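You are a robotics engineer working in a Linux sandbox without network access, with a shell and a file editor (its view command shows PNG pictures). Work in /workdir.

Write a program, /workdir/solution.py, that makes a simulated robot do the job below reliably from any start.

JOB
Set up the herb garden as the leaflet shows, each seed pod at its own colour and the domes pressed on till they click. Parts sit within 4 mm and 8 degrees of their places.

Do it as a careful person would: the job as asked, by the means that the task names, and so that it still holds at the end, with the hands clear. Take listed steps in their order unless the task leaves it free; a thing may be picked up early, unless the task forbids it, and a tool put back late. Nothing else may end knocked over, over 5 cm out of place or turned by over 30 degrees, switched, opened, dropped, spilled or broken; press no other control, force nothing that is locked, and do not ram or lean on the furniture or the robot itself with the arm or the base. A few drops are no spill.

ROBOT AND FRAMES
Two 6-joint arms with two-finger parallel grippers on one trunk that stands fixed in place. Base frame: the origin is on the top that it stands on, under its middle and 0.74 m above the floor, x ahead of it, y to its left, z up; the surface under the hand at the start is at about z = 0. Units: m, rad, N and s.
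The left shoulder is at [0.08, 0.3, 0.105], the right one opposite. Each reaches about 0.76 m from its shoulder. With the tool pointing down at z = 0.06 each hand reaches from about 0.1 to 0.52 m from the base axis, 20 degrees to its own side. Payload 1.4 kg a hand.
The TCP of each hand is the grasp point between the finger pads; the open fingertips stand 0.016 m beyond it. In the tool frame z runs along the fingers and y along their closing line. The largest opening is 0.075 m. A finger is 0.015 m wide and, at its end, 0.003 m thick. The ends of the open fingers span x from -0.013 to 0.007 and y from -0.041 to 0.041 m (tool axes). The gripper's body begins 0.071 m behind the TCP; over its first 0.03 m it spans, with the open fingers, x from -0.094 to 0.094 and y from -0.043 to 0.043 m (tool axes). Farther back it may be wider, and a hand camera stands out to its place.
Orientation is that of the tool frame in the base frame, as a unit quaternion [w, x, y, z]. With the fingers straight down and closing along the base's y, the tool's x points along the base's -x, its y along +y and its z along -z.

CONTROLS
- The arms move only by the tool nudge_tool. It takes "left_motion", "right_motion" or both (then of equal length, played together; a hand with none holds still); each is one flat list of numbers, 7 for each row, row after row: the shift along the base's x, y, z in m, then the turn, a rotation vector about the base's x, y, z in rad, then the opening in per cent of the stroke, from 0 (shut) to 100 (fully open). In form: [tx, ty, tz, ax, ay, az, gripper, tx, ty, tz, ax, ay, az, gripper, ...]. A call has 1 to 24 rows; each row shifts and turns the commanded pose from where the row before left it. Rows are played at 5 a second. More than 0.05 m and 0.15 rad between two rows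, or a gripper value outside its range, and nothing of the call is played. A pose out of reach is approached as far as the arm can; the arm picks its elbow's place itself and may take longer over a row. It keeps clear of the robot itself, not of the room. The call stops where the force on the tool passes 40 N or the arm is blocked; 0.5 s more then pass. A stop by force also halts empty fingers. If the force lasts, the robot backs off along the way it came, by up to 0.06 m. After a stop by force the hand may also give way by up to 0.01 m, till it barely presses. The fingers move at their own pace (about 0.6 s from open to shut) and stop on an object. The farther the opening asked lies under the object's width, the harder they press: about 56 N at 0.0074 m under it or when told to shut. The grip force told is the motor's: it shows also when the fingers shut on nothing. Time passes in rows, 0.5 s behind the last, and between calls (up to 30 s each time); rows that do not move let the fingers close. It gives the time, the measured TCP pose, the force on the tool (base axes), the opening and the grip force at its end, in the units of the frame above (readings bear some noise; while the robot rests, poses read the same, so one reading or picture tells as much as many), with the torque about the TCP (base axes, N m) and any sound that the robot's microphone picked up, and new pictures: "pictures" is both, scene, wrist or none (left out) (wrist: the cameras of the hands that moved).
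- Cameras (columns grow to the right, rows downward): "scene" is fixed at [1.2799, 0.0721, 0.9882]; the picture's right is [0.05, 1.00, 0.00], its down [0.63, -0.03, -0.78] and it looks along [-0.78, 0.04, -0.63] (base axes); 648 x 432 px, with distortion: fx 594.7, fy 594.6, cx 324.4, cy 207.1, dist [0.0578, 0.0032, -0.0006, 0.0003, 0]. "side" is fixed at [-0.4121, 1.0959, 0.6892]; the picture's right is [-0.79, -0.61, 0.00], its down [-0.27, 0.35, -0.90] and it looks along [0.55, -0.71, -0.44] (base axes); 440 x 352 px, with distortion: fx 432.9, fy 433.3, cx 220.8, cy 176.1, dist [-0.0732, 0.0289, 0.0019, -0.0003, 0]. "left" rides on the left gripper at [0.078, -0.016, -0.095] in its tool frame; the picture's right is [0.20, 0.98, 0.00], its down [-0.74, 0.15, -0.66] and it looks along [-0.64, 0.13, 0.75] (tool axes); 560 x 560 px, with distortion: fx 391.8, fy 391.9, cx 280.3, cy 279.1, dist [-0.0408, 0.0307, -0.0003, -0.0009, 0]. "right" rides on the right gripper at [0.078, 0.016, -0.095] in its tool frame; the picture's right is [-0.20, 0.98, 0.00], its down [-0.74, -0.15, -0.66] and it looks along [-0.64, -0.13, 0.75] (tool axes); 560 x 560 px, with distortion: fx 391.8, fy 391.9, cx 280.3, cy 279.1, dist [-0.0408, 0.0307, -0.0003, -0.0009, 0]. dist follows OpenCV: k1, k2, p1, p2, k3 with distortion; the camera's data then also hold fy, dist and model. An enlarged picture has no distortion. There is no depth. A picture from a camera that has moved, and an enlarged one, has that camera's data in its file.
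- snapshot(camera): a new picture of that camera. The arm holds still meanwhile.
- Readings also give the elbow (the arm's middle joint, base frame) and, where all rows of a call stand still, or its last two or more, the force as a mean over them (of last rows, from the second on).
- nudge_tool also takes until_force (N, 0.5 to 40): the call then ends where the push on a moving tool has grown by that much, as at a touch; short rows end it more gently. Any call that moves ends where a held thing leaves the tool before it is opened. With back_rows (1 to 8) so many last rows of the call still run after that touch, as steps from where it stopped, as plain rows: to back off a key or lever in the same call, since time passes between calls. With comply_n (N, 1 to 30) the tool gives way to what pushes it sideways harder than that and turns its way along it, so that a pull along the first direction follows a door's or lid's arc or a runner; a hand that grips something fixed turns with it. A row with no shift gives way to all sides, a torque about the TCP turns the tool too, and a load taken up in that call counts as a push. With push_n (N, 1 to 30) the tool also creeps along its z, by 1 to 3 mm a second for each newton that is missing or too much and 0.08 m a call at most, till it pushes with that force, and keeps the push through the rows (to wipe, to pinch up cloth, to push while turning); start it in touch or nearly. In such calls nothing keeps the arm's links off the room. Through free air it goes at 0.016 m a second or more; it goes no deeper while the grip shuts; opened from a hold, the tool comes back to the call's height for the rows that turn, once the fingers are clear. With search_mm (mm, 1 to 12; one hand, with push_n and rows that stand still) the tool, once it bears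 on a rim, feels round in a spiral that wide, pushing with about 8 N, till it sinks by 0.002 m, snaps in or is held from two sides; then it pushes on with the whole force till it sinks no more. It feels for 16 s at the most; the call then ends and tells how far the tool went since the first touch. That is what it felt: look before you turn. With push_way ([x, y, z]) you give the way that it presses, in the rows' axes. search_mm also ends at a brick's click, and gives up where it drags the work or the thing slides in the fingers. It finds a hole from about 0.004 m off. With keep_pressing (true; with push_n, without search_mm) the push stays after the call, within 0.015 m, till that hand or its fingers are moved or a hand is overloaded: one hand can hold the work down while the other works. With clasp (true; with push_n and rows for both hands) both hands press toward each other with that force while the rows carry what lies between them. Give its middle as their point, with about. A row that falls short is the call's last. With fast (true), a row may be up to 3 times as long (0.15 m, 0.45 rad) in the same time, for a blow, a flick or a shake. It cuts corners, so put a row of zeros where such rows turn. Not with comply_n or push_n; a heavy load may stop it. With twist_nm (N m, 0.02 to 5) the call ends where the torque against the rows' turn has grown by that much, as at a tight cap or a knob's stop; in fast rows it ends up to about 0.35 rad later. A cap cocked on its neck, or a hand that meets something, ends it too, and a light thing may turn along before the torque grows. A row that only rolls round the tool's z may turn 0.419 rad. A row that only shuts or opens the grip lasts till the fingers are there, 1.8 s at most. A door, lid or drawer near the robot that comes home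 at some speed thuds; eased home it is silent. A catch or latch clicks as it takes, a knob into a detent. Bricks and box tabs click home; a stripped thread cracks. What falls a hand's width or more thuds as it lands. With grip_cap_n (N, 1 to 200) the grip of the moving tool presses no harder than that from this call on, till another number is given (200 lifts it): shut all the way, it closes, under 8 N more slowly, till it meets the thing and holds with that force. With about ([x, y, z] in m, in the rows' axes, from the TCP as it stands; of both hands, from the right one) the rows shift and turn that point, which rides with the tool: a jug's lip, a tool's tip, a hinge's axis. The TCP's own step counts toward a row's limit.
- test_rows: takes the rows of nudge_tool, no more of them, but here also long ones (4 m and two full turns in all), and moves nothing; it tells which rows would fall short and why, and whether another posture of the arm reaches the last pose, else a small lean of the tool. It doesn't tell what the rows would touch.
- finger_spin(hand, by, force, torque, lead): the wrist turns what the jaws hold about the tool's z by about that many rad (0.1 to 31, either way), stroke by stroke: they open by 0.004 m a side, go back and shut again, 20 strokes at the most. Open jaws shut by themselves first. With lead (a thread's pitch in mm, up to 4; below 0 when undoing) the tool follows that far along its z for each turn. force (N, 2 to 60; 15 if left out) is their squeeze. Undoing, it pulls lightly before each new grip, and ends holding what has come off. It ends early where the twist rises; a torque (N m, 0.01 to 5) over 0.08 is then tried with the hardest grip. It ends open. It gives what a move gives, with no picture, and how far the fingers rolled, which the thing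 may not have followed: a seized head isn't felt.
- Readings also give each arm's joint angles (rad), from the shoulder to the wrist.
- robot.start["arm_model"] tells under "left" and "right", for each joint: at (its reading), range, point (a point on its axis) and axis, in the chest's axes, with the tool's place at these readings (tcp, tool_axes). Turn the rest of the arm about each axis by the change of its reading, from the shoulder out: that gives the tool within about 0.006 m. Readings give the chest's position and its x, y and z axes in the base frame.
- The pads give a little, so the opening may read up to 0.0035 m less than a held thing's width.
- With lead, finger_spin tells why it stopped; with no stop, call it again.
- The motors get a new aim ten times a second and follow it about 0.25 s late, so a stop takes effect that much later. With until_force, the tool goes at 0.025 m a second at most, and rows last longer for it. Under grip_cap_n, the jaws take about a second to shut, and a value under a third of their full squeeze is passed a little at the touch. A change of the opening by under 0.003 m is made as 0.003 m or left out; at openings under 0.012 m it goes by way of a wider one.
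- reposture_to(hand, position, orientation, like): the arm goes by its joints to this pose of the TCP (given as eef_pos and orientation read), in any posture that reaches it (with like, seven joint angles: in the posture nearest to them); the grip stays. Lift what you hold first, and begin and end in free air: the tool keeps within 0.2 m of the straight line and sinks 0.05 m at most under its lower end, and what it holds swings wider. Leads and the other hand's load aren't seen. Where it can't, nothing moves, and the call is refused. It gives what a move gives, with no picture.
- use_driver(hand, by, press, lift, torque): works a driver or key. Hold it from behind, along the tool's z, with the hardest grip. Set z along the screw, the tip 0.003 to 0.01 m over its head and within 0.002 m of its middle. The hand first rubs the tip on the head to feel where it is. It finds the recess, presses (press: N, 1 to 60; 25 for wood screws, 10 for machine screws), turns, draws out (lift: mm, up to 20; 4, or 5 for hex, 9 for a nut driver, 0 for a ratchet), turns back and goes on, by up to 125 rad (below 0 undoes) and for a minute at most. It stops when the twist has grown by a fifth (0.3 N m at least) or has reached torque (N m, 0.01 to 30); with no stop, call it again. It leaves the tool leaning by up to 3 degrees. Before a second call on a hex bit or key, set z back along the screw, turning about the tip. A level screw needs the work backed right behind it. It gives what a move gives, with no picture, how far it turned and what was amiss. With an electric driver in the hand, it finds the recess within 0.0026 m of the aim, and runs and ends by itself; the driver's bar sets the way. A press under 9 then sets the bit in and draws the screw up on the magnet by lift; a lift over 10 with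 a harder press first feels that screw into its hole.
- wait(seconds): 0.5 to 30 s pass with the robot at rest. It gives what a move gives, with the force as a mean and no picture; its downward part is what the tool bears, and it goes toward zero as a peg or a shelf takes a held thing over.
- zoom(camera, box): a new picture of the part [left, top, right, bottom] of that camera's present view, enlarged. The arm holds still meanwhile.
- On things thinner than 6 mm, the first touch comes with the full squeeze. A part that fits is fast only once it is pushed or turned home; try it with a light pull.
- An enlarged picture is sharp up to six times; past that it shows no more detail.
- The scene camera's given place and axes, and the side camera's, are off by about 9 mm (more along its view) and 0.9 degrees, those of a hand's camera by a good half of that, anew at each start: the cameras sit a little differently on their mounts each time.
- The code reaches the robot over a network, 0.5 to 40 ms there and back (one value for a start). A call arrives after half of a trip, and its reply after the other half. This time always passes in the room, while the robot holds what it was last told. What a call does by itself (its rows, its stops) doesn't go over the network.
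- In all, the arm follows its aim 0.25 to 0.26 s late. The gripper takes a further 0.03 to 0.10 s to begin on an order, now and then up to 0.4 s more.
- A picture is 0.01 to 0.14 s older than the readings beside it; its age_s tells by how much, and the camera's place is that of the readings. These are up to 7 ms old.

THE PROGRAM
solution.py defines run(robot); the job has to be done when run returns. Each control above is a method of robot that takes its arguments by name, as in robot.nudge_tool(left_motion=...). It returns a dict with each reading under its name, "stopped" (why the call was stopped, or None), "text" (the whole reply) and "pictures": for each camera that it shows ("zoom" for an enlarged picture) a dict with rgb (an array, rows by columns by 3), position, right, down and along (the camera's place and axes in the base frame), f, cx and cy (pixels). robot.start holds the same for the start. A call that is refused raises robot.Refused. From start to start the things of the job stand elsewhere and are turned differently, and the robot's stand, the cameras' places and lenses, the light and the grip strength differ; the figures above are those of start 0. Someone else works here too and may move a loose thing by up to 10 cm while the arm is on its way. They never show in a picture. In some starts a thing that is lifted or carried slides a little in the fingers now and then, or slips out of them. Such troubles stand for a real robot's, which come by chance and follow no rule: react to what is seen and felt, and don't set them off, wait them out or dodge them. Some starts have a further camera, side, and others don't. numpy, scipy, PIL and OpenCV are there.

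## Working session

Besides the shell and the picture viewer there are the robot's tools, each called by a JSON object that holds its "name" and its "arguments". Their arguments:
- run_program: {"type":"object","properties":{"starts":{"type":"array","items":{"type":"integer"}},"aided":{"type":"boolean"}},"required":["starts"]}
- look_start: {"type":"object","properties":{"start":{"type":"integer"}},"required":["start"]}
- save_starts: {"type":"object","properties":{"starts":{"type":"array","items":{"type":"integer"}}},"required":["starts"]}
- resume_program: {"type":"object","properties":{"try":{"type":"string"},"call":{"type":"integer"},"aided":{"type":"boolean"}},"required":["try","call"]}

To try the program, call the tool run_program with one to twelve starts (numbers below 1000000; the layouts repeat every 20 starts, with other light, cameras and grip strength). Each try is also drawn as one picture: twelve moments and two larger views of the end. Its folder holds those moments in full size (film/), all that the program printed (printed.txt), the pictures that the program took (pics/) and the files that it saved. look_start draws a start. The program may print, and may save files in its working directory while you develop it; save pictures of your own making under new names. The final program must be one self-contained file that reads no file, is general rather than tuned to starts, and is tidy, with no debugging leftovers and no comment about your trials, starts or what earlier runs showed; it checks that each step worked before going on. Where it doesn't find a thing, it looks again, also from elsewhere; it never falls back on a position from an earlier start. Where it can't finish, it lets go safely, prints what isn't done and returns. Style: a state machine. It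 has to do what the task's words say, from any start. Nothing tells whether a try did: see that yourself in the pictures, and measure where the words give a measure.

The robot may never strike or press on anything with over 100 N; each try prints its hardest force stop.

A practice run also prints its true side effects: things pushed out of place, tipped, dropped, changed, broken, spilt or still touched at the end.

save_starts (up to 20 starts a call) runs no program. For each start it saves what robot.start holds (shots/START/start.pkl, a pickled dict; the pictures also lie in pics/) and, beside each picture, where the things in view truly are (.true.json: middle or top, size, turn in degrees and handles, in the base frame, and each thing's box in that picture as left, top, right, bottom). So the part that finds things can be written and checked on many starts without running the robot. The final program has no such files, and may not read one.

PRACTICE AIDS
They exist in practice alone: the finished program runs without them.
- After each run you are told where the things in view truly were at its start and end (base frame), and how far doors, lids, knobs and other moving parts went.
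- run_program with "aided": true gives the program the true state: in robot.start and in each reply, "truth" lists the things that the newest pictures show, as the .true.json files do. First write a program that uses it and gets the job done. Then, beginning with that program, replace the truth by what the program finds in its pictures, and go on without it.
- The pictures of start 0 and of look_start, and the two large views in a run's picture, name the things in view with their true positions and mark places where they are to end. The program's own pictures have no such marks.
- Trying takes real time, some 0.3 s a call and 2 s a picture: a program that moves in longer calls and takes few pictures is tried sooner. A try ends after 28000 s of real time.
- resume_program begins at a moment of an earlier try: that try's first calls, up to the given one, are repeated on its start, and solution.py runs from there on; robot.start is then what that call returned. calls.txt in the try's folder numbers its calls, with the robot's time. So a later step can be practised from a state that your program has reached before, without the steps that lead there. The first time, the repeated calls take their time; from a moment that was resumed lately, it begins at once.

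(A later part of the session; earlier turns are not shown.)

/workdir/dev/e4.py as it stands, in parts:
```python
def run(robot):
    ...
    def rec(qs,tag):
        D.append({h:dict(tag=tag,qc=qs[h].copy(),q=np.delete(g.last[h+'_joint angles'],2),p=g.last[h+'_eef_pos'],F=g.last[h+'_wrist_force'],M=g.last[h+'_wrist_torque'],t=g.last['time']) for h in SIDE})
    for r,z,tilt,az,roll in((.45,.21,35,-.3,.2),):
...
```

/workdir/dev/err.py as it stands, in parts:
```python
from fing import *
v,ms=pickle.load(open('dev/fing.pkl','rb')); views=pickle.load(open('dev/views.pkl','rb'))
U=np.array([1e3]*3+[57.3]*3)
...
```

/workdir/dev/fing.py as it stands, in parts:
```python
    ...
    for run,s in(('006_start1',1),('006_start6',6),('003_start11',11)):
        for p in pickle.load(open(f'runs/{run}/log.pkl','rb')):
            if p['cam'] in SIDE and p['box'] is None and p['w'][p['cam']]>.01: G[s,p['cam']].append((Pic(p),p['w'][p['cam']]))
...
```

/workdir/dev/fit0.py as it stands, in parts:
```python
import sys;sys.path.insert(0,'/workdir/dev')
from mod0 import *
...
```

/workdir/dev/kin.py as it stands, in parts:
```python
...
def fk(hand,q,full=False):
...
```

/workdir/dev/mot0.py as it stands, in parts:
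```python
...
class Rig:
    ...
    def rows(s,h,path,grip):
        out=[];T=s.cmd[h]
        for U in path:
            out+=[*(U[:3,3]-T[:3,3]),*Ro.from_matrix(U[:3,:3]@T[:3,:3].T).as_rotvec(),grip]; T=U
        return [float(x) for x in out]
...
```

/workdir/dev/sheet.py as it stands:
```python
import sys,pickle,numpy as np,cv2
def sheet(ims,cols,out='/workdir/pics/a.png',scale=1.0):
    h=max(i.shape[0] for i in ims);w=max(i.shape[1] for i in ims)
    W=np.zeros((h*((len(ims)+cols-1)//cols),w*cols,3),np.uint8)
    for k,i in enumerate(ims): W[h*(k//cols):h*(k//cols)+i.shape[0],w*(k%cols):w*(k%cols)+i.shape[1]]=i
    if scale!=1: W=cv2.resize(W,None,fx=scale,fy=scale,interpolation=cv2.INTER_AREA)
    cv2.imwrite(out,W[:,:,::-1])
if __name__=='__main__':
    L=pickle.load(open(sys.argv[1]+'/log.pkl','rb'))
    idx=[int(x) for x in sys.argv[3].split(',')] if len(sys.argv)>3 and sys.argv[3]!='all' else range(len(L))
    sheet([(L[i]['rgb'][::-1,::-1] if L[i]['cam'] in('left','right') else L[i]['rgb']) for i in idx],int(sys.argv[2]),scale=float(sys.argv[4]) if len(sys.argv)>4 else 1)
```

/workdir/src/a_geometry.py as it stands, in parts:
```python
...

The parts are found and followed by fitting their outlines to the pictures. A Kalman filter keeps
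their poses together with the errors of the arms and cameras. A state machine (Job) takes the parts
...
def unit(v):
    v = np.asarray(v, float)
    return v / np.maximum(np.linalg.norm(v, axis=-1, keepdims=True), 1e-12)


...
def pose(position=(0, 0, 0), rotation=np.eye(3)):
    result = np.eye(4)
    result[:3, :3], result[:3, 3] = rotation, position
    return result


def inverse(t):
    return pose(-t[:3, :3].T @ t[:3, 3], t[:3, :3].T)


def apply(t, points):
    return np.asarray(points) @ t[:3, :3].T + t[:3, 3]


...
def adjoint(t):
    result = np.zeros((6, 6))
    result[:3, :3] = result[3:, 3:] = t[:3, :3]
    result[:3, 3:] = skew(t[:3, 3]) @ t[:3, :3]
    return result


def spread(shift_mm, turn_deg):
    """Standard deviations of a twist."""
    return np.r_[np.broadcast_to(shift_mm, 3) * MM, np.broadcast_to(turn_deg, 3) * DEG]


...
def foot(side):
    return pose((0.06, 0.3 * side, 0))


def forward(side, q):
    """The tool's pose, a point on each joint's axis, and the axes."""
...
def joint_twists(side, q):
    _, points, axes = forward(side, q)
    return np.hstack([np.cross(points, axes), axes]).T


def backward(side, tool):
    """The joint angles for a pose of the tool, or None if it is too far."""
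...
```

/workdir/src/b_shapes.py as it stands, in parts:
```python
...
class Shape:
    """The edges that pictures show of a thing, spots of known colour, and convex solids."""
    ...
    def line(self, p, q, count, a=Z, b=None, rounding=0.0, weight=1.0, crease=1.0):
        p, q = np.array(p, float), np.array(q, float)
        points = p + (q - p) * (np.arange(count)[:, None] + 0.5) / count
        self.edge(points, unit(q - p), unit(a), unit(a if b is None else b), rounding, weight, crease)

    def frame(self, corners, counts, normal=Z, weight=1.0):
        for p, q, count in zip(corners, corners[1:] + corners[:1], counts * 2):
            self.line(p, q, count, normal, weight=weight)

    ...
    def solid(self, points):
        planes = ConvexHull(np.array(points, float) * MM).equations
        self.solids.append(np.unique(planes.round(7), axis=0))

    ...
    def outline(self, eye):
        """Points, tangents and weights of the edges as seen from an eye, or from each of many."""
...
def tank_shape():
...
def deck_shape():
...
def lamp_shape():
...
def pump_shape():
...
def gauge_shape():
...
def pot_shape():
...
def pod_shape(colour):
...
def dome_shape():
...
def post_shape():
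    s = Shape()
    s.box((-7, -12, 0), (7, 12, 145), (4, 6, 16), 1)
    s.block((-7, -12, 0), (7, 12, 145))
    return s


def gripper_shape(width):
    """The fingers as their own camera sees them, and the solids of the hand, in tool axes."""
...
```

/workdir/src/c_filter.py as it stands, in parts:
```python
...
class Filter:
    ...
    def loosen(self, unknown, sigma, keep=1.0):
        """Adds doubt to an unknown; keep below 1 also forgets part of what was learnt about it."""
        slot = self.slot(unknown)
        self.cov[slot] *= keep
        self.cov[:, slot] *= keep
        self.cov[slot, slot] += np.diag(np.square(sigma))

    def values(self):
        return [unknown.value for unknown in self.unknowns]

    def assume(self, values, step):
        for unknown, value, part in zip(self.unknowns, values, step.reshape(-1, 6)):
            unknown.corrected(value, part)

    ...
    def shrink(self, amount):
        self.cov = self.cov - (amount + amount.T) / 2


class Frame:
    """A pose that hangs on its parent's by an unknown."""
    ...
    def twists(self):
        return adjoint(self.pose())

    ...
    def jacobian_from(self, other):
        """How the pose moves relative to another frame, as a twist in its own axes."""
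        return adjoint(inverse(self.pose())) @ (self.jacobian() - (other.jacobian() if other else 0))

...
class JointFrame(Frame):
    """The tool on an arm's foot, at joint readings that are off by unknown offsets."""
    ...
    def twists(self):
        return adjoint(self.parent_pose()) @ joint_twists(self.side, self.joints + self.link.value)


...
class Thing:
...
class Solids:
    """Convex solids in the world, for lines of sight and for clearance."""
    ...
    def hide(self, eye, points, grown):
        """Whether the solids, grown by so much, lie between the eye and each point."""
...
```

```bash
cd /workdir/src && cat > d_vision.py <<'E'
# ----------------------------------------------------------------------------------------------
# Pictures, and fitting shapes to them.

# Red against blue, green against both, the tolerance of these, and the range of log brightness.
COLOURS = {
    "green": (-0.05, 0.69, 0.28, 4.0, 6.0), "purple": (-0.23, -0.58, 0.2, 4.0, 6.0),
    "yellow": (1.25, 0.54, 0.26, 4.2, 6.0), "pink": (0.32, -0.45, 0.18, 4.3, 6.0),
    "blue": (-0.85, 0.08, 0.35, 4.0, 6.0), "white": (0.04, 0.02, 0.2, 4.7, 6.0),
    "slate": (-0.1, 0.01, 0.17, 4.2, 5.25), "black": (0.0, 0.0, 0.22, 3.0, 4.8),
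}
COLOUR_NAMES = [*COLOURS, "label"]
DIRECTIONS = 8
BLURS = np.array([1.0, 2.0, 4.0, 7.0])
HALF_CONTRAST = 0.035
RANDOM = np.random.default_rng(0)


class View:
    """A picture, the frame of its camera, and the robot's solids at that moment."""

    def __init__(self, picture, camera, robot_solids):
        self.rgb, self.camera, self.robot_solids = picture["rgb"], camera, robot_solids
        self.focal = np.array([picture["f"], picture.get("fy", picture["f"])])
        self.centre = np.array([picture["cx"], picture["cy"]])
        self.distortion = np.array(picture.get("dist", np.zeros(5)), float)
        self.size = np.array(self.rgb.shape[1::-1])
        red, green, blue = cv2.split(cv2.GaussianBlur(np.log(self.rgb.astype(np.float32) + 25), (0, 0), 0.8))
        self.tones = np.dstack([(red + green + blue) / 3, 1.3 * (red - blue), 1.5 * green - 0.75 * (red + blue)])
        self.maps = {}

    def project(self, points):
        """Pixels of points that are given in the camera's axes."""
        depth = np.maximum(points[..., 2], MM)
        x, y = np.clip(points[..., 0] / depth, -1.3, 1.3), np.clip(points[..., 1] / depth, -1.3, 1.3)
        k1, k2, p1, p2, k3 = self.distortion
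        r = x * x + y * y
        radial = 1 + r * (k1 + r * (k2 + r * k3))
        return np.stack([x * radial + 2 * p1 * x * y + p2 * (r + 2 * x * x),
                         y * radial + p1 * (r + 2 * y * y) + 2 * p2 * x * y], -1) * self.focal + self.centre

    def inside(self, pixels, border=4):
        return ((pixels > border) & (pixels < self.size - 1 - border)).all(-1)

    def edge_maps(self):
        dx, dy = (cv2.Sobel(self.tones, cv2.CV_32F, *order) / 8 for order in ((1, 0), (0, 1)))
        xx, xy, yy = (dx * dx).sum(2), (dx * dy).sum(2), (dy * dy).sum(2)
        angles = np.arange(DIRECTIONS, dtype=np.float32) * np.pi / DIRECTIONS
        along = [np.sqrt(np.abs(c * c * xx + 2 * c * s * xy + s * s * yy)) for c, s in zip(np.cos(angles), np.sin(angles))]
        strengths = [np.maximum(along[k] - 1.3 * along[k - DIRECTIONS // 2], 0) for k in range(DIRECTIONS)]
        return [strength / (strength + HALF_CONTRAST) for strength in strengths]

    def colour_maps(self):
        light, a, b = cv2.split(self.tones)
        maps = [np.exp(-((a - a0) ** 2 + (b - b0) ** 2) / (2 * tolerance ** 2))
                * np.clip(np.minimum(light - low, high - light) / 0.3 + 0.5, 0, 1)
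                for a0, b0, tolerance, low, high in COLOURS.values()]
        return maps + [np.max(maps[:len(POD_COLOURS)], axis=0)]

    def evidence(self, layers, pixels, blur):
        """From 0 to 1: an edge of some direction, or a colour, near these pixels."""
        blur = BLURS[np.abs(np.log(BLURS / max(blur, 0.1))).argmin()]
        if not self.maps:
            self.maps[0] = [(layer * 255).astype(np.uint8) for layer in self.edge_maps() + self.colour_maps()]
        if blur not in self.maps:
            disc = cv2.getStructuringElement(cv2.MORPH_ELLIPSE, (2 * int(blur / 2) + 1,) * 2)
            self.maps[blur] = np.array([cv2.GaussianBlur(cv2.dilate(layer, disc), (0, 0), 0.7 * blur)
                                        for layer in self.maps[0]])
        column, row = (np.clip(pixels[..., k] + 0.5, 0, self.size[k] - 1).astype(np.int32) for k in (0, 1))
        return self.maps[blur][layers, row, column] * np.float32(1 / 255)

    def nearest_edges(self, pixels, normals, reach):
        """For each point the offset along its normal to the most likely edge, and how clear that is."""
        span = int(np.ceil(reach)) + 1
        steps = np.arange(-span - 1, span + 2)
        lines = pixels[:, None] + steps[:, None] * normals[:, None]
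        tangents = normals[:, None, ::-1] * [1, -1]
        profile = sum(cv2.remap(self.tones, (lines + k * tangents).astype(np.float32), None, cv2.INTER_LINEAR,
                                borderMode=cv2.BORDER_REPLICATE) for k in (-2, 0, 2)) / 3
        slope = np.linalg.norm(profile[:, 2:] - profile[:, :-2], axis=2) / 2
        before, here, after = slope[:, :-2], slope[:, 1:-1], slope[:, 2:]
        clarity = (here >= after) * (here > before) * (here > 0.01) * here / (here + HALF_CONTRAST)
        offsets = steps[2:-2] + np.clip((before - after) / np.minimum(2 * (before - 2 * here + after), -1e-9), -0.5, 0.5)
        best = np.arange(len(pixels)), (clarity * np.exp(-0.5 * (offsets / (0.6 * reach)) ** 2)).argmax(1)
        return offsets[best], clarity[best]


def direction_layers(tangents):
    return np.round(np.arctan2(-tangents[..., 0], tangents[..., 1]) * DIRECTIONS / np.pi).astype(int) % DIRECTIONS


def colour_layers(shape):
    return DIRECTIONS + np.array([COLOUR_NAMES.index(colour) for colour in shape.colours], int)


class Sight:
    """One thing as one view should show it. slack is how far its picture lies off the filter's pose."""

    def __init__(self, view, thing):
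        self.view, self.thing, self.slack = view, thing, np.zeros(6)
        self.shown = self.spots_shown = None

    def relative(self):
        return inverse(self.view.camera.pose()) @ self.thing.frame.pose() @ exp(self.slack)

    def choose_points(self, solids):
        """Notes which points of the shape are in plain view."""
        view, shape, relative = self.view, self.thing.shape, self.relative()
        camera, eye = view.camera.pose(), inverse(relative)[:3, 3]
        points, _, weights = shape.outline(eye)
        facing = (unit(eye - shape.spots[:, :3]) * shape.spots[:, 3:]).sum(1) > 0.3
        seen = apply(relative, np.vstack([points, shape.spots[:, :3]]))
        shown = np.r_[weights > 0, facing] & (seen[:, 2] > 0.03) & view.inside(view.project(seen))
        total = max(weights.sum(), 1e-9)
        if shown.any():
            world = apply(camera @ relative @ exp(-self.slack) @ inverse(relative), seen[shown])
            hidden = solids.hide(camera[:3, 3], world, -0.7 * MM)
            if self.thing.kind != "gripper":
                hidden |= view.robot_solids.hide(camera[:3, 3], apply(camera, seen[shown]), 0.5 * MM)
            shown[shown] = ~hidden
        self.shown, self.spots_shown = np.flatnonzero(shown[:len(points)]), np.flatnonzero(shown[len(points):])
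        self.amount = weights[self.shown].sum()
        self.share = self.amount / total

    def project(self):
        """Pixels of the shown edge points and spots, and how they move with a twist of the thing."""
        view, shape, relative = self.view, self.thing.shape, self.relative()
        points, tangents, self.weights = (a[self.shown] for a in shape.outline(inverse(relative)[:3, 3]))
        count, points = len(points), np.vstack([points, shape.spots[self.spots_shown, :3]])
        seen = apply(relative, points)
        self.pixels = view.project(seen)
        slopes = np.stack([view.project(seen + 1e-5 * axis) - self.pixels for axis in relative[:3, :3].T], -1) / 1e-5
        self.motion = np.concatenate([slopes, np.cross(points[:, None], slopes)], -1)
        tangents = unit(np.einsum("nij,nj->ni", slopes[:count], tangents))
        self.normals = tangents[:, ::-1] * [1, -1]
        self.layers = np.r_[direction_layers(tangents), colour_layers(shape)[self.spots_shown]]
        self.tolerance = np.hypot(0.6, 0.3 * MM * view.focal[0] / np.median(seen[:, 2]))

    def match(self, reach):
        count = len(self.shown)
        self.offsets, self.clarity = self.view.nearest_edges(self.pixels[:count], self.normals, reach * self.tolerance)
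        self.rows = np.einsum("ni,nij->nj", self.normals, self.motion[:count])

    def normal_equations(self, step):
        misfit = (self.offsets - self.rows @ step) / self.tolerance
        weights = self.weights * self.clarity / (1 + misfit ** 2) / (1.5 * self.tolerance) ** 2
        return (self.rows.T * weights) @ self.rows, (self.rows.T * weights) @ self.offsets

    def support(self):
        """From 0 to 1: how well the edges, and how well the colours, are borne out."""
        count = len(self.shown)
        evidence = self.view.evidence(self.layers, self.pixels, 1.0)
        hits = np.exp(-0.5 * (self.offsets / self.tolerance) ** 2) * (self.clarity > 0) * np.minimum(evidence[:count] / 0.3, 1)
        return hits @ self.weights / max(self.weights.sum(), 1e-9), evidence[count:].mean() if len(evidence) > count + 2 else 1.0

    def borne_out(self):
        edges, colours = self.support()
        return edges > 0.3 and colours > 0.3


def search(sights, roots):
    """Finds where the sights lie within their doubt; roots turn standard normal numbers into their twists.

    Returns the best such numbers and the directions among them that were searched."""
    view = sights[0].view
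    motion = np.concatenate([sight.motion @ root for sight, root in zip(sights, roots)])
    pixels, layers = (np.concatenate([getattr(sight, name) for sight in sights]) for name in ("pixels", "layers"))
    weights = np.concatenate([np.r_[sight.weights, np.full(len(sight.spots_shown), 1.5)] for sight in sights])
    picked = RANDOM.permutation(len(pixels))[:500]
    motion, pixels, layers, weights = motion[picked], pixels[picked], layers[picked], weights[picked] / weights[picked].sum()
    _, sizes, ways = np.linalg.svd((motion * np.sqrt(weights)[:, None, None]).reshape(-1, motion.shape[2]), full_matrices=False)
    tolerance = np.mean([sight.tolerance for sight in sights])
    count = min(6, int((sizes > 0.6 * tolerance).sum()))
    if not count:
        return np.zeros(motion.shape[2]), ways[:0]
    sizes, ways = sizes[:count], ways[:count]
    motion = (motion @ ways.T).reshape(-1, count).astype(np.float32)
    blur = np.clip(sizes[0] / 4, tolerance, BLURS[-1])
    samples = RANDOM.normal(0, 1.4, (2500 if sizes[0] > 8 * tolerance else 700, count))
    for _ in range(3 + int(np.log(blur / tolerance) / np.log(1.4))):
        moved = pixels.astype(np.float32) + (samples.astype(np.float32) @ motion.T).reshape(len(samples), -1, 2)
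        scores = view.evidence(layers, moved, blur) @ weights - 0.002 * (samples ** 2).sum(1)
        best = samples[np.argsort(-scores)[:30]]
        children = np.repeat(best, 15, 0)
        samples = np.vstack([best, children + RANDOM.normal(size=children.shape) * np.minimum(0.7 * blur / sizes, 0.7)])
        blur = max(blur / 1.4, 0.7 * tolerance)
    return best[0] @ ways, ways


class Fit:
    """Fits things to a view and corrects the filter by those that the picture bears out."""

    SLACK = spread(0.12, 0.12)

    def __init__(self, belief, view, things, others=()):
        self.belief, self.view = belief, view
        self.bystanders = [thing for thing in (*things, *others) if not thing.shape.clear and thing.kind != "gripper"]
        self.prior, self.step = belief.values(), np.zeros(len(belief.cov))
        self.sights = [Sight(view, thing) for thing in things]
        self.seen, self.missed = {}, {}
        self.choose_points()
        if self.sights:
            self.locate()
            self.choose_points()
        for reach in (4, 3):
            self.refine(reach)
        self.drop_unsupported()
        for reach in (3, 2.5):
            self.refine(reach)
        self.seen = {sight.thing: sight for sight in self.sights}
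        if self.sights:
            belief.shrink(self.gained)
        else:
            belief.assume(self.prior, 0 * self.step)

    def choose_points(self):
        solids = Solids([(thing.frame.pose(), thing.shape) for thing in self.bystanders])
        for sight in self.sights:
            sight.choose_points(solids)
        self.sights = [sight for sight in self.sights if sight.amount > 12 and sight.share > 0.08]

    def linearised(self):
        jacobian = np.vstack([sight.thing.frame.jacobian_from(self.view.camera) for sight in self.sights])
        reach = self.belief.cov @ jacobian.T
        return jacobian, reach, np.tile(self.SLACK ** 2, len(self.sights))

    def locate(self):
        """A coarse search: first for all things together, then for each one within what doubt is left."""
        jacobian, reach, _ = self.linearised()
        variances, axes = np.linalg.eigh(jacobian @ reach)
        keep = variances > 1e-12
        roots = (axes[:, keep] * np.sqrt(variances[keep])).reshape(len(self.sights), 6, -1)
        for sight in self.sights:
            sight.project()
        best, ways = search(self.sights, roots)
        self.step = reach @ (axes[:, keep] / np.sqrt(variances[keep])) @ best
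        self.belief.assume(self.prior, self.step)
        for sight, root in zip(self.sights, roots):
            rest = root - 0.7 * root @ ways.T @ ways * (len(self.sights) > 1) if ways.size else root
            rest = root - root @ ways.T @ ways * self.certainty(sight)
            sight.project()
            sight.slack = rest @ search([sight], [rest])[0]

    def certainty(self, sight):
        return 0.9

    def refine(self, reach_in_tolerances):
        if not self.sights:
            return
        for sight in self.sights:
            sight.project()
            sight.match(reach_in_tolerances)
        jacobian, reach, slack = self.linearised()
        doubt = jacobian @ reach + np.diag(slack)
        start = jacobian @ self.step + np.concatenate([sight.slack for sight in self.sights])
        size, change = len(start), np.zeros(len(start))
        information, pull = np.zeros((size, size)), np.zeros(size)
        for _ in range(5):
            for k, sight in zip(range(0, size, 6), self.sights):
                information[k:k + 6, k:k + 6], pull[k:k + 6] = sight.normal_equations(change[k:k + 6])
            system = np.eye(size) + information @ doubt
            weights = np.linalg.solve(system, information @ start + pull)
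            change = doubt @ weights - start
        self.step, self.gained = reach @ weights, reach @ np.linalg.solve(system, information) @ reach.T
        self.belief.assume(self.prior, self.step)
        for sight, part in zip(self.sights, (slack * weights).reshape(-1, 6)):
            sight.slack = part

    def drop_unsupported(self):
        for sight in self.sights:
            sight.project()
            sight.match(2.5)
        self.missed = {sight.thing: sight for sight in self.sights if not sight.borne_out()}
        self.sights = [sight for sight in self.sights if sight.thing not in self.missed]


E
python3 - <<'E'
s=open('d_vision.py').read()
s=s.replace('''            rest = root - 0.7 * root @ ways.T @ ways * (len(self.sights) > 1) if ways.size else root
            rest = root - root @ ways.T @ ways * self.certainty(sight)
''','''            rest = root - 0.9 * root @ ways.T @ ways
''').replace('''    def certainty(self, sight):
        return 0.9

''','')
open('d_vision.py','w').write(s)
E
cat > e_arm.py <<'E'
# ----------------------------------------------------------------------------------------------
# The arms.

HAND_TRANSIENT = spread(0.7, 0.22)
FRICTION_LAG = np.array([0.3, 0.8, 0.6, 0.45, 0.42, 0.42]) * DEG
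FULL_WIDTH = 75 * MM


def camera_pose(picture):
    u, _, v = np.linalg.svd(np.column_stack([picture["right"], picture["down"], picture["along"]]))
    return pose(picture["position"], u @ v)


def camera_mount(side):
    return camera_pose({"position": (0.078, -0.016 * side, -0.095), "right": (0.2016 * side, 0.9795, 0),
                        "down": (-0.7393, 0.1522 * side, -0.6559), "along": (-0.6425, 0.1322 * side, 0.7548)})


class Arm:
    """An arm's frames in the filter, and its motion in joint readings."""

    def __init__(self, name, belief, reply):
        self.name, self.side, self.belief = name, SIDES[name], belief

        def link(parent, value, sigma):
            return Frame(belief, parent, belief.add(value, sigma))

        self.foot = link(None, foot(self.side), spread((6, 6, 4), 0.7))
        offsets = belief.add(np.zeros(6), np.array([1, 1.5, 1.5, 2.5, 2.5, 2.5]) * DEG)
        self.chain = JointFrame(belief, self.foot, offsets, self.side, np.zeros(6))
        self.flange = link(self.chain, np.eye(4), spread(1.5, 0.5))
        self.hand = link(self.flange, np.eye(4), HAND_TRANSIENT)
        self.camera = link(self.hand, camera_mount(self.side), spread((3.2, 3.2, 5.5), 0.25))
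        self.chain.joints = np.delete(reply[name + "_joint angles"], 2)
        self.read(reply)

    @property
    def joints(self):
        return self.chain.joints

    def read(self, reply):
        """Takes the readings over; the tool's position refines the coarsely rounded joint angles."""
        q = np.delete(reply[self.name + "_joint angles"], 2)
        tool = forward(self.side, q)[0]
        slopes = (adjoint(pose(-tool[:3, 3])) @ joint_twists(self.side, q))[:3]
        miss = reply[self.name + "_eef_pos"] - (foot(self.side) @ tool)[:3, 3]
        q = q + slopes.T @ np.linalg.solve(slopes @ slopes.T + 0.1 * np.eye(3), miss)
        moved = np.abs(q - self.joints).max()
        if moved > 0.15 * DEG:
            keep = 0.9 * np.exp(-moved / (25 * DEG))
            self.hand.link.value = exp(keep * log(self.hand.link.value))
            self.belief.loosen(self.hand.link, HAND_TRANSIENT * np.sqrt(1 - keep ** 2), keep)
        self.chain.joints = q
        self.width = reply[self.name + "_width"]

    def tool_at(self, q):
        """Where the tool truly is at these readings."""
        return self.foot.pose() @ forward(self.side, q + self.chain.link.value)[0] @ self.tool_error()

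    def tool_error(self):
        return self.flange.link.value @ self.hand.link.value

    def joints_for(self, tool):
        """The readings at which the tool truly is at this pose, or None."""
        q = backward(self.side, inverse(self.foot.pose()) @ tool @ inverse(self.tool_error()))
        return None if q is None else q - self.chain.link.value

    def placed_shapes(self):
        """The solids of the hand and the links, as they stand."""
        links = Shape()
        points = forward(self.side, self.joints + self.chain.link.value)[1][:5] / MM
        corners = np.vstack([np.eye(3), -np.eye(3)]) * 62
        for start, end in zip(points, points[1:]):
            links.solid(np.vstack([start + corners, end + corners]))
        return [(self.foot.pose(), links), (self.hand.pose(), gripper_shape(self.width))]


E
cd /workdir && cat > dev/lib.py <<'E'
import sys,glob,pickle,json,time
sys.path.insert(0,'/workdir/dev')
from sheet import sheet
for _f in sorted(glob.glob('/workdir/src/*.py')): exec(compile(open(_f).read(),_f,'exec'))
np.set_printoptions(precision=2,suppress=True,linewidth=190)
U6=np.array([1e3]*3+[57.3]*3)
def drawfit(fit,scale=1,flip=None):
    im=cv2.resize(fit.view.rgb,None,fx=scale,fy=scale,interpolation=cv2.INTER_CUBIC)
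    for group,c in((fit.seen,(0,255,0)),(fit.missed,(255,0,0))):
        for s in group.values():
            for u,n in zip((s.pixels+.5)*scale-.5,s.normals):
                t=n[::-1]*[1,-1]*1.5; cv2.line(im,tuple(((u-t)*16).round().astype(int)),tuple(((u+t)*16).round().astype(int)),c,1,cv2.LINE_AA,4)
    return im[::-1,::-1] if (im.shape[0]==im.shape[1] if flip is None else flip) else im
def report(fit):
    return ' '.join(f"{'' if g is fit.seen else '!'}{t.kind}:{s.support()[0]:.2f}/{s.support()[1]:.1f}/{s.share:.1f}" for g in(fit.seen,fit.missed) for t,s in g.items())
E
cat > dev/t.py <<'E'
from lib import *
import fit0,kin
run,start=sys.argv[1],int(sys.argv[2])
S=dict(tank=tank_shape(),deck=deck_shape(),lamp=lamp_shape(),pump=pump_shape(),gauge=gauge_shape(),pot=pot_shape(),dome=dome_shape(),post=post_shape())
st=pickle.load(open(f'shots/{start}/start.pkl','rb')); B=Filter(); arms={h:Arm(h,B,st) for h in SIDES}; things=[]
for n,T in fit0.world(start):
    if n=='tray': continue
    sh=pod_shape(['purple','pink','green','yellow'][int(round((-T[1,3]-.042)/.062))]) if n=='pod' else S[n]
    things.append(Thing(n,sh,Frame(B,None,B.add(T,spread(1,(.3,.3,1))))))
for h,a in arms.items():
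    f=Fit(B,View(st['pictures'][h],a.camera,None),[Thing('gripper',gripper_shape(a.width),a.hand)]); print(report(f),log(inverse(camera_mount(a.side))@a.camera.link.value)*U6,pickle.load(open('dev/fing.pkl','rb'))[1][start,h]*U6)
ims=[]
for p in pickle.load(open(f'runs/{run}/log.pkl','rb')):
    if p['cam'] not in SIDES: continue
    for h,a in arms.items(): a.read({h+'_joint angles':np.insert(p['q'][h],2,0),h+'_eef_pos':kin.fk(h,p['q'][h])[:3,3],h+'_width':p['w'][h]})
    a=arms[p['cam']]; t=time.time(); C=a.camera.pose()
    f=Fit(B,View(p,a.camera,Solids([x for b in arms.values() for x in b.placed_shapes()])),things)
    print(len(ims),p['cam'],f'{time.time()-t:.1f}s',(log(inverse(C)@a.camera.pose())*U6).round(1),report(f)); ims.append(drawfit(f))
pickle.dump(ims,open('/tmp/ims.pkl','wb'))
E
python3 dev/t.py 006_start6 6 | cut -c1-260
```

```text
gripper:0.83/1.0/1.0 [ 3.9484  1.833  -1.6632  0.0408 -0.0167  0.0722] [ 4.2517  2.2779 -1.9007  0.2219 -0.1164  0.1589]
gripper:0.87/1.0/1.0 [ 2.1897 -4.3804 -2.0914  0.1296  0.1142  0.1638] [ 1.8796 -4.0876 -2.5111  0.2111  0.2526  0.1818]
0 left 0.2s [-4.6 -1.4 -3.7 -1.   1.3 -2.2] tank:0.74/1.0/0.5 deck:0.71/0.9/0.2 pot:0.62/1.0/0.1 pump:0.58/0.9/0.7
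1 left 0.1s [-0.4  1.9  1.9 -0.  -0.3 -0.6] deck:0.79/1.0/0.8 lamp:0.86/1.0/0.6
2 left 0.1s [ 1.3 -1.1 -0.   0.2  0.2  0.4] deck:0.90/1.0/0.1 lamp:0.66/1.0/0.6
3 left 0.2s [-0.9 -1.7  0.6 -0.6  0.6  0. ] tank:0.85/1.0/0.5 pot:0.61/0.9/0.5 dome:0.69/1.0/1.0 pot:0.55/1.0/0.4 dome:0.52/1.0/1.0 pot:0.53/0.9/0.2 dome:0.40/1.0/1.0 dome:0.39/1.0/1.0 gauge:0.47/1.0/0.7 post:0.36/1.0/0.3
4 left 0.3s [-1.5 -1.7  0.6  0.1 -0.   0.7] tank:0.81/0.9/0.1 pot:0.62/0.7/0.9 pod:0.75/0.9/1.0 dome:0.88/1.0/1.0 pot:0.65/0.9/0.7 pod:0.73/0.9/1.0 dome:0.83/1.0/1.0 pot:0.51/0.8/0.8 pod:0.65/0.9/1.0 dome:0.73/1.0/1.0 pot:0.45/0.7/0.9 pod:0.58/0.8/0.9 dome:0.7
5 left 0.1s [-0.2  0.  -0.9 -0.2 -0.4 -0. ] tank:0.79/0.9/0.5 deck:0.83/1.0/0.1 pot:0.67/1.0/0.4 pump:0.84/0.7/0.8
6 left 0.1s [ 0.2  0.4  1.   0.1 -0.  -0.1] deck:0.83/1.0/0.8 lamp:0.84/1.0/0.6
7 left 0.1s [-0.8  0.6  1.1 -0.   0.1  0. ] deck:0.89/1.0/0.2 lamp:0.64/1.0/0.7
8 left 0.2s [-0.1 -0.3  0.2 -0.2  0.1 -0.1] tank:0.75/1.0/0.7 deck:0.76/1.0/0.1 pot:0.60/0.9/0.7 pod:0.74/0.8/0.9 dome:0.92/1.0/0.3 pot:0.58/0.9/0.9 gauge:0.60/1.0/0.5 post:0.37/1.0/0.3 !pot:0.28/1.0/0.3
9 left 0.3s [ 0.2 -0.2 -0.2  0.1  0.   0.1] tank:0.78/0.9/0.4 pot:0.62/0.7/0.9 pod:0.70/0.9/1.0 dome:0.88/1.0/0.9 pot:0.62/0.9/0.8 pod:0.74/0.9/1.0 dome:0.82/1.0/1.0 pot:0.61/0.8/0.7 pod:0.67/0.9/1.0 dome:0.78/1.0/1.0 pot:0.46/0.6/0.4 pod:0.60/0.8/1.0 dome:0.6
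10 left 0.2s [-1.6 -0.2  0.8 -0.1  0.2  0. ] tank:0.71/1.0/0.5 pod:0.69/0.9/0.7 dome:0.78/1.0/0.6 pod:0.76/0.9/0.8 dome:0.68/1.0/0.4 pod:0.54/0.8/0.8 dome:0.47/1.0/0.2 pod:0.54/0.7/0.8 pump:0.71/0.8/0.9 gauge:0.67/1.0/0.3
11 left 0.1s [-0.6 -0.2  0.9 -0.  -0.  -0. ] tank:0.55/0.9/0.1 deck:0.78/1.0/0.7 lamp:0.71/1.0/0.6
12 left 0.1s [ 0.4  0.7 -0.4  0.1  0.1 -0.2] deck:0.83/1.0/0.4 lamp:0.83/1.0/0.7
13 left 0.2s [-0.1 -0.7  0.1 -0.1  0.1 -0.1] tank:0.76/1.0/0.6 pot:0.64/0.8/0.7 pod:0.88/0.8/0.3 dome:0.85/1.0/0.8 pot:0.49/0.9/0.4 pod:0.65/1.0/0.3 dome:0.71/1.0/0.6 pot:0.49/1.0/0.1 pod:0.51/1.0/0.2 dome:0.61/1.0/0.4 pump:0.77/0.8/1.0 gauge:0.61/0.7/1.0 post
14 left 0.3s [ 0.3 -0.5  0.3  0.2  0.2  0.2] pot:0.64/1.0/0.9 pod:0.76/0.9/1.0 pot:0.58/0.9/0.9 pod:0.73/0.9/1.0 dome:0.88/1.0/1.0 pot:0.55/0.9/0.7 pod:0.74/0.9/0.9 dome:0.85/1.0/1.0 pot:0.52/0.7/0.8 pod:0.69/0.7/0.9 dome:0.76/1.0/1.0 pump:0.85/0.9/1.0 gauge:0
15 left 0.1s [ 0.5 -0.4 -0.5 -0.1 -0.3  0.3] tank:0.76/0.8/0.6 deck:0.77/0.4/0.5 lamp:0.77/1.0/0.5
16 left 0.1s [-0.8 -0.3  0.8  0.1  0.  -0.3] tank:0.60/0.8/0.4 deck:0.70/0.9/0.9 lamp:0.74/1.0/0.6
17 left 0.1s [ 0.6 -0.4  0.4  0.1  0.  -0. ] deck:0.70/1.0/0.2 lamp:0.82/1.0/0.6
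18 left 0.2s [ 0.1 -0.1 -0.7  0.   0.1  0.1] tank:0.79/1.0/0.5 pot:0.65/0.8/0.5 pod:0.69/0.8/0.6 pot:0.60/1.0/0.6 pot:0.48/0.8/0.7 pot:0.42/1.0/0.3 pump:0.69/0.7/0.6 gauge:0.68/0.8/0.8 post:0.84/1.0/0.8
19 left 0.3s [-0.6 -0.4  0.6 -0.   0.2 -0.1] tank:0.99/1.0/0.1 pot:0.62/1.0/0.8 pod:0.70/0.8/1.0 dome:0.80/1.0/1.0 pot:0.64/0.9/0.8 pod:0.86/0.9/0.7 dome:0.80/1.0/1.0 pot:0.53/1.0/0.3 pod:0.77/0.9/0.3 dome:0.73/1.0/1.0 pot:0.70/1.0/0.2 pod:0.68/0.8/0.4 dome:0.
20 left 0.1s [ 0.7  0.1  1.7 -0.2 -0.4  0.3] tank:0.77/1.0/0.5 deck:0.77/0.9/0.4
21 left 0.1s [-0.2  0.3  0.1  0.1  0.1  0. ] tank:0.67/1.0/0.3
22 left 0.1s [-1.2  0.5  0.8 -0.3  0.1  0. ] tank:0.99/1.0/0.2 pot:0.66/1.0/0.8 dome:0.92/1.0/0.6 pot:0.65/1.0/0.8 pot:0.55/1.0/0.4 pump:0.93/1.0/0.2
23 left 0.1s [-0.1 -0.  -0.1 -0.   0.   0. ] tank:0.99/1.0/0.2
24 left 0.1s [ 0.   0.3  0.7 -0.1 -0.1 -0.1] tank:0.75/1.0/0.6
25 left 0.1s [ 0.1  0.1 -0.1  0.  -0.  -0. ] tank:0.79/1.0/0.3
26 left 0.1s [-1.5 -0.7 -0.  -0.1  0.4 -0.4] tank:0.76/1.0/0.6 deck:0.75/0.9/0.1 pump:0.81/1.0/0.3
27 left 0.0s [0. 0. 0. 0. 0. 0.] 
28 left 0.1s [ 1.2 -0.5  0.6 -0.4 -0.4 -0.1] tank:0.66/1.0/0.1 deck:0.76/0.9/0.9 lamp:0.75/1.0/0.4
29 left 0.1s [ 0.   0.1 -0.2  0.  -0.  -0. ] deck:0.83/0.9/0.5
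30 left 0.1s [-0.3 -0.8  0.4 -0.  -0.2  0. ] deck:0.84/0.9/0.7 lamp:0.67/1.0/0.3
31 left 0.1s [-0.  0.  0.  0.  0. -0.] deck:0.85/0.9/0.5
32 left 0.1s [-0.6 -0.6 -0.6 -0.2  0.2 -0.2] deck:0.70/1.0/0.4 lamp:0.63/1.0/0.7
33 left 0.1s [-0.  -0.2 -0.1 -0.   0.  -0. ] lamp:0.66/1.0/0.6
34 left 0.1s [-0.  -0.1 -0.4  0.2 -0.1 -0.1] deck:0.79/1.0/0.2 lamp:0.89/1.0/0.7
35 left 0.1s [-0.3 -0.2  0.  -0.1  0.   0. ] lamp:0.80/1.0/0.6
36 right 0.4s [ 5.4 -2.3  0.  -3.5 -0.9 -1.9] tank:0.79/0.7/0.4 deck:0.62/1.0/0.1 pot:0.52/0.3/0.8 pod:0.59/1.0/0.3 dome:0.72/1.0/1.0 pot:0.61/0.4/0.9 pod:0.77/1.0/0.7 dome:0.76/1.0/1.0 pot:0.60/0.9/0.9 pod:0.76/0.9/1.0 dome:0.81/1.0/0.7 pot:0.65/0.9/0.9 pod:0
37 right 0.2s [ 2.1 -0.3 -2.2  0.3  0.4 -0.5] tank:0.69/0.8/0.2 pot:0.59/0.9/0.9 pod:0.86/0.9/0.9 pot:0.67/0.5/0.8 pod:0.91/0.9/0.8 pod:0.94/0.9/0.8 pot:0.61/0.5/0.5 pump:0.67/0.8/0.8 gauge:0.81/0.6/0.8 post:0.67/1.0/0.9 !pot:0.74/0.2/0.8
38 right 0.1s [-1.  -0.2  1.9  0.2 -0.3 -0.3] tank:0.64/1.0/0.7 deck:0.58/0.3/0.4 lamp:0.43/1.0/0.6
39 right 0.3s [-0.4  0.7 -1.2  0.   0.4 -0.2] tank:0.54/0.8/0.8 lamp:0.48/1.0/0.1 pot:0.44/0.9/0.9 pod:0.73/0.8/1.0 dome:0.81/1.0/1.0 pot:0.49/0.8/0.8 pod:0.74/0.9/1.0 dome:0.83/1.0/1.0 pot:0.55/0.6/0.7 pod:0.70/0.8/1.0 dome:0.77/1.0/1.0 pot:0.61/0.6/0.7 pod:0
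40 right 0.2s [ 0.9  0.1 -0.6 -0.1  0.2  0.3] tank:0.69/1.0/0.2 pot:0.61/0.9/0.9 pod:0.85/1.0/0.8 pot:0.69/0.6/0.8 pod:0.90/0.9/0.8 pot:0.67/0.7/0.8 pod:0.87/1.0/0.9 pot:0.62/0.9/0.9 pod:0.77/0.8/0.9 pump:0.67/0.7/0.9 gauge:0.74/0.5/0.9 post:0.49/1.0/0.8
41 right 0.3s [-0.4 -0.6 -1.2 -1.1  0.1  0.9] tank:0.59/0.8/0.6 lamp:0.36/1.0/0.4 pot:0.53/0.9/0.8 pod:0.78/0.7/1.0 dome:0.77/1.0/1.0 pot:0.53/0.9/0.9 pod:0.79/0.8/1.0 dome:0.86/1.0/1.0 pot:0.57/0.6/0.8 pod:0.72/0.9/1.0 dome:0.89/1.0/1.0 pot:0.63/0.7/0.8 pod:0
42 right 0.2s [ 1.4 -0.9  0.3  0.5  0.6 -0.2] tank:0.53/0.9/0.8 pot:0.62/0.4/0.9 pod:0.75/0.5/1.0 dome:0.66/1.0/0.7 pot:0.58/0.7/0.9 pod:0.78/0.8/1.0 pot:0.65/0.9/0.9 pod:0.89/0.9/0.6 pot:0.75/0.8/0.4 pump:0.66/0.9/0.9 gauge:0.77/0.9/0.9 !lamp:0.18/1.0/0.5
43 right 0.1s [-1.3 -0.1  1.1  0.6 -0.3 -0.5] tank:0.57/0.8/0.7 lamp:0.47/1.0/0.6 !deck:0.68/0.1/0.3
44 right 0.2s [ 0.8 -0.1 -0.3 -0.1  0.4 -0.1] tank:0.56/0.8/0.5 pot:0.53/0.8/0.9 pod:0.73/0.9/1.0 dome:0.88/1.0/1.0 pot:0.49/0.7/0.6 pod:0.75/0.9/1.0 dome:0.89/1.0/1.0 pot:0.71/0.4/0.7 pod:0.75/0.9/1.0 dome:0.84/1.0/1.0 pot:0.66/0.5/0.5 pod:0.61/0.6/0.6 dome:0
45 right 0.2s [ 0.2  0.2  1.4 -0.1 -0.1 -0. ] tank:0.68/0.7/0.1 pot:0.60/0.8/0.9 pod:0.89/0.9/0.7 pot:0.64/0.9/0.9 pod:0.92/1.0/0.4 pot:0.61/0.9/0.8 pot:0.61/0.9/0.8 pump:0.81/0.8/1.0 gauge:0.71/0.8/1.0 post:0.53/1.0/0.9
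46 right 0.2s [-0.2 -0.   0.1 -0.1 -0.2  0.1] tank:0.70/0.8/0.4 pot:0.61/0.8/0.9 pod:0.72/0.8/1.0 dome:0.76/1.0/1.0 pot:0.64/0.9/0.9 pod:0.80/0.9/1.0 dome:0.84/1.0/0.9 pot:0.62/0.9/0.9 pod:0.77/0.9/1.0 pot:0.61/0.9/0.9 pod:0.89/0.9/0.4 pump:0.75/0.6/0.5 gauge:
47 right 0.2s [-0.7  0.6  0.2  0.3 -0.  -0.2] tank:0.53/0.8/0.1 pot:0.55/0.9/0.9 pod:0.73/0.9/1.0 pot:0.66/0.4/0.8 pod:0.78/0.9/1.0 pot:0.74/0.3/0.7 pod:0.75/0.9/1.0 pot:0.66/0.3/0.8 pod:0.74/0.6/1.0 pump:0.65/0.8/0.6 gauge:0.69/1.0/0.5 post:0.52/1.0/0.9
48 right 0.1s [ 0.2  0.3  0.2  0.1 -0.1 -0.1] tank:0.67/0.9/0.8 lamp:0.46/1.0/0.6 pot:0.73/1.0/0.6 !deck:0.63/0.2/0.5
49 right 0.3s [-0.5 -0.8 -1.  -0.7  0.8  0.1] tank:0.56/0.8/0.6 pot:0.58/0.8/0.8 pod:0.78/0.7/1.0 dome:0.68/1.0/1.0 pot:0.57/0.9/0.8 pod:0.78/0.8/1.0 dome:0.84/1.0/1.0 pot:0.60/0.6/0.9 pod:0.71/0.9/1.0 dome:0.89/1.0/1.0 pot:0.66/0.7/0.8 pod:0.71/0.7/1.0 dome:0
50 right 0.2s [ 0.2 -0.1 -0.7  0.2  0.2 -0.1] tank:0.52/0.9/0.4 pot:0.64/0.9/0.8 pod:0.78/0.7/1.0 pot:0.62/0.9/0.9 pod:0.86/0.9/0.9 pot:0.69/0.4/0.8 pod:0.91/1.0/0.7 pot:0.65/0.7/0.4 pump:0.73/0.9/0.8 gauge:0.85/0.6/0.7 post:0.54/1.0/0.5
51 right 0.3s [ 0.3 -0.7  0.3 -0.  -0.  -0.2] tank:0.49/0.9/0.8 lamp:0.53/1.0/0.4 pot:0.50/0.4/0.8 pod:0.73/0.4/1.0 dome:0.59/1.0/1.0 pot:0.56/0.6/0.8 pod:0.77/0.6/1.0 dome:0.61/1.0/1.0 pot:0.61/0.9/0.8 pod:0.76/0.8/1.0 dome:0.56/1.0/0.8 pot:0.58/0.8/0.9 pod:0
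52 right 0.2s [-0.   0.3 -0.4  0.1 -0.1  0. ] tank:0.55/0.9/0.4 pot:0.66/0.5/0.9 pod:0.78/0.6/1.0 pot:0.65/0.9/0.9 pod:0.96/0.9/0.8 pot:0.68/0.6/0.8 pump:0.75/0.8/0.9 gauge:0.85/0.7/0.8 !lamp:0.19/1.0/0.3
53 right 0.1s [ 0.1  0.4  0.1  0.2  0.1 -0.1] tank:0.72/0.9/0.8 lamp:0.59/1.0/0.6 !deck:0.69/0.2/0.6
54 right 0.2s [ 0.4  0.2 -0.2 -0.   0.4 -0.2] tank:0.54/0.9/0.5 pot:0.51/0.8/0.7 pod:0.70/0.9/0.8 dome:0.86/1.0/1.0 pot:0.57/0.6/0.8 pod:0.76/0.9/1.0 dome:0.90/1.0/1.0 pot:0.64/0.4/0.5 pod:0.76/0.9/1.0 dome:0.87/1.0/1.0 pot:0.69/0.5/0.8 pod:0.72/0.6/1.0 dome:0
55 right 0.2s [-0.5  0.2  0.   0.1 -0.3  0.1] tank:0.63/0.9/0.5 pot:0.58/0.8/0.9 pod:0.67/0.9/1.0 pot:0.67/0.4/0.8 pod:0.78/0.9/1.0 pot:0.71/0.4/0.8 pod:0.76/1.0/1.0 pot:0.63/0.7/0.9 pod:0.72/0.8/1.0 pump:0.66/0.7/0.8 gauge:0.74/0.5/0.8 post:0.44/1.0/0.9
56 right 0.2s [ 2.   0.9  1.4 -0.4 -0.7  0.1] pot:0.71/0.8/0.5 pod:0.74/0.9/0.9 dome:0.85/1.0/0.6 pot:0.67/0.9/0.8 pod:0.81/0.9/1.0 dome:0.86/1.0/1.0 pot:0.65/0.9/0.8 pod:0.85/0.9/1.0 dome:0.82/1.0/0.9 pot:0.66/0.9/0.4 pod:0.82/0.7/1.0 dome:0.78/1.0/1.0 pump:0
57 right 0.1s [ 0.  -0.1  0.  -0.  -0.  -0. ] pot:0.54/0.9/0.4 pot:0.62/0.9/0.8
58 right 0.2s [ 0.5  1.7  0.6  0.2  0.3 -0.3] tank:0.49/0.8/0.1 pot:0.70/0.9/0.8 pod:0.70/0.9/1.0 pot:0.78/1.0/0.9 pod:0.80/1.0/0.5 dome:0.89/1.0/0.7 pot:0.70/1.0/0.9 pod:0.80/0.9/1.0 dome:0.94/1.0/0.5 pod:0.53/1.0/0.4 pump:0.66/0.9/1.0 gauge:0.63/1.0/0.6
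59 right 0.1s [ 0.2  0.2 -0.1  0.  -0.1 -0. ] pot:0.65/0.9/0.5 pot:0.62/1.0/0.8 pot:0.82/1.0/0.2 pump:0.81/0.9/1.0 gauge:0.53/1.0/0.3
```

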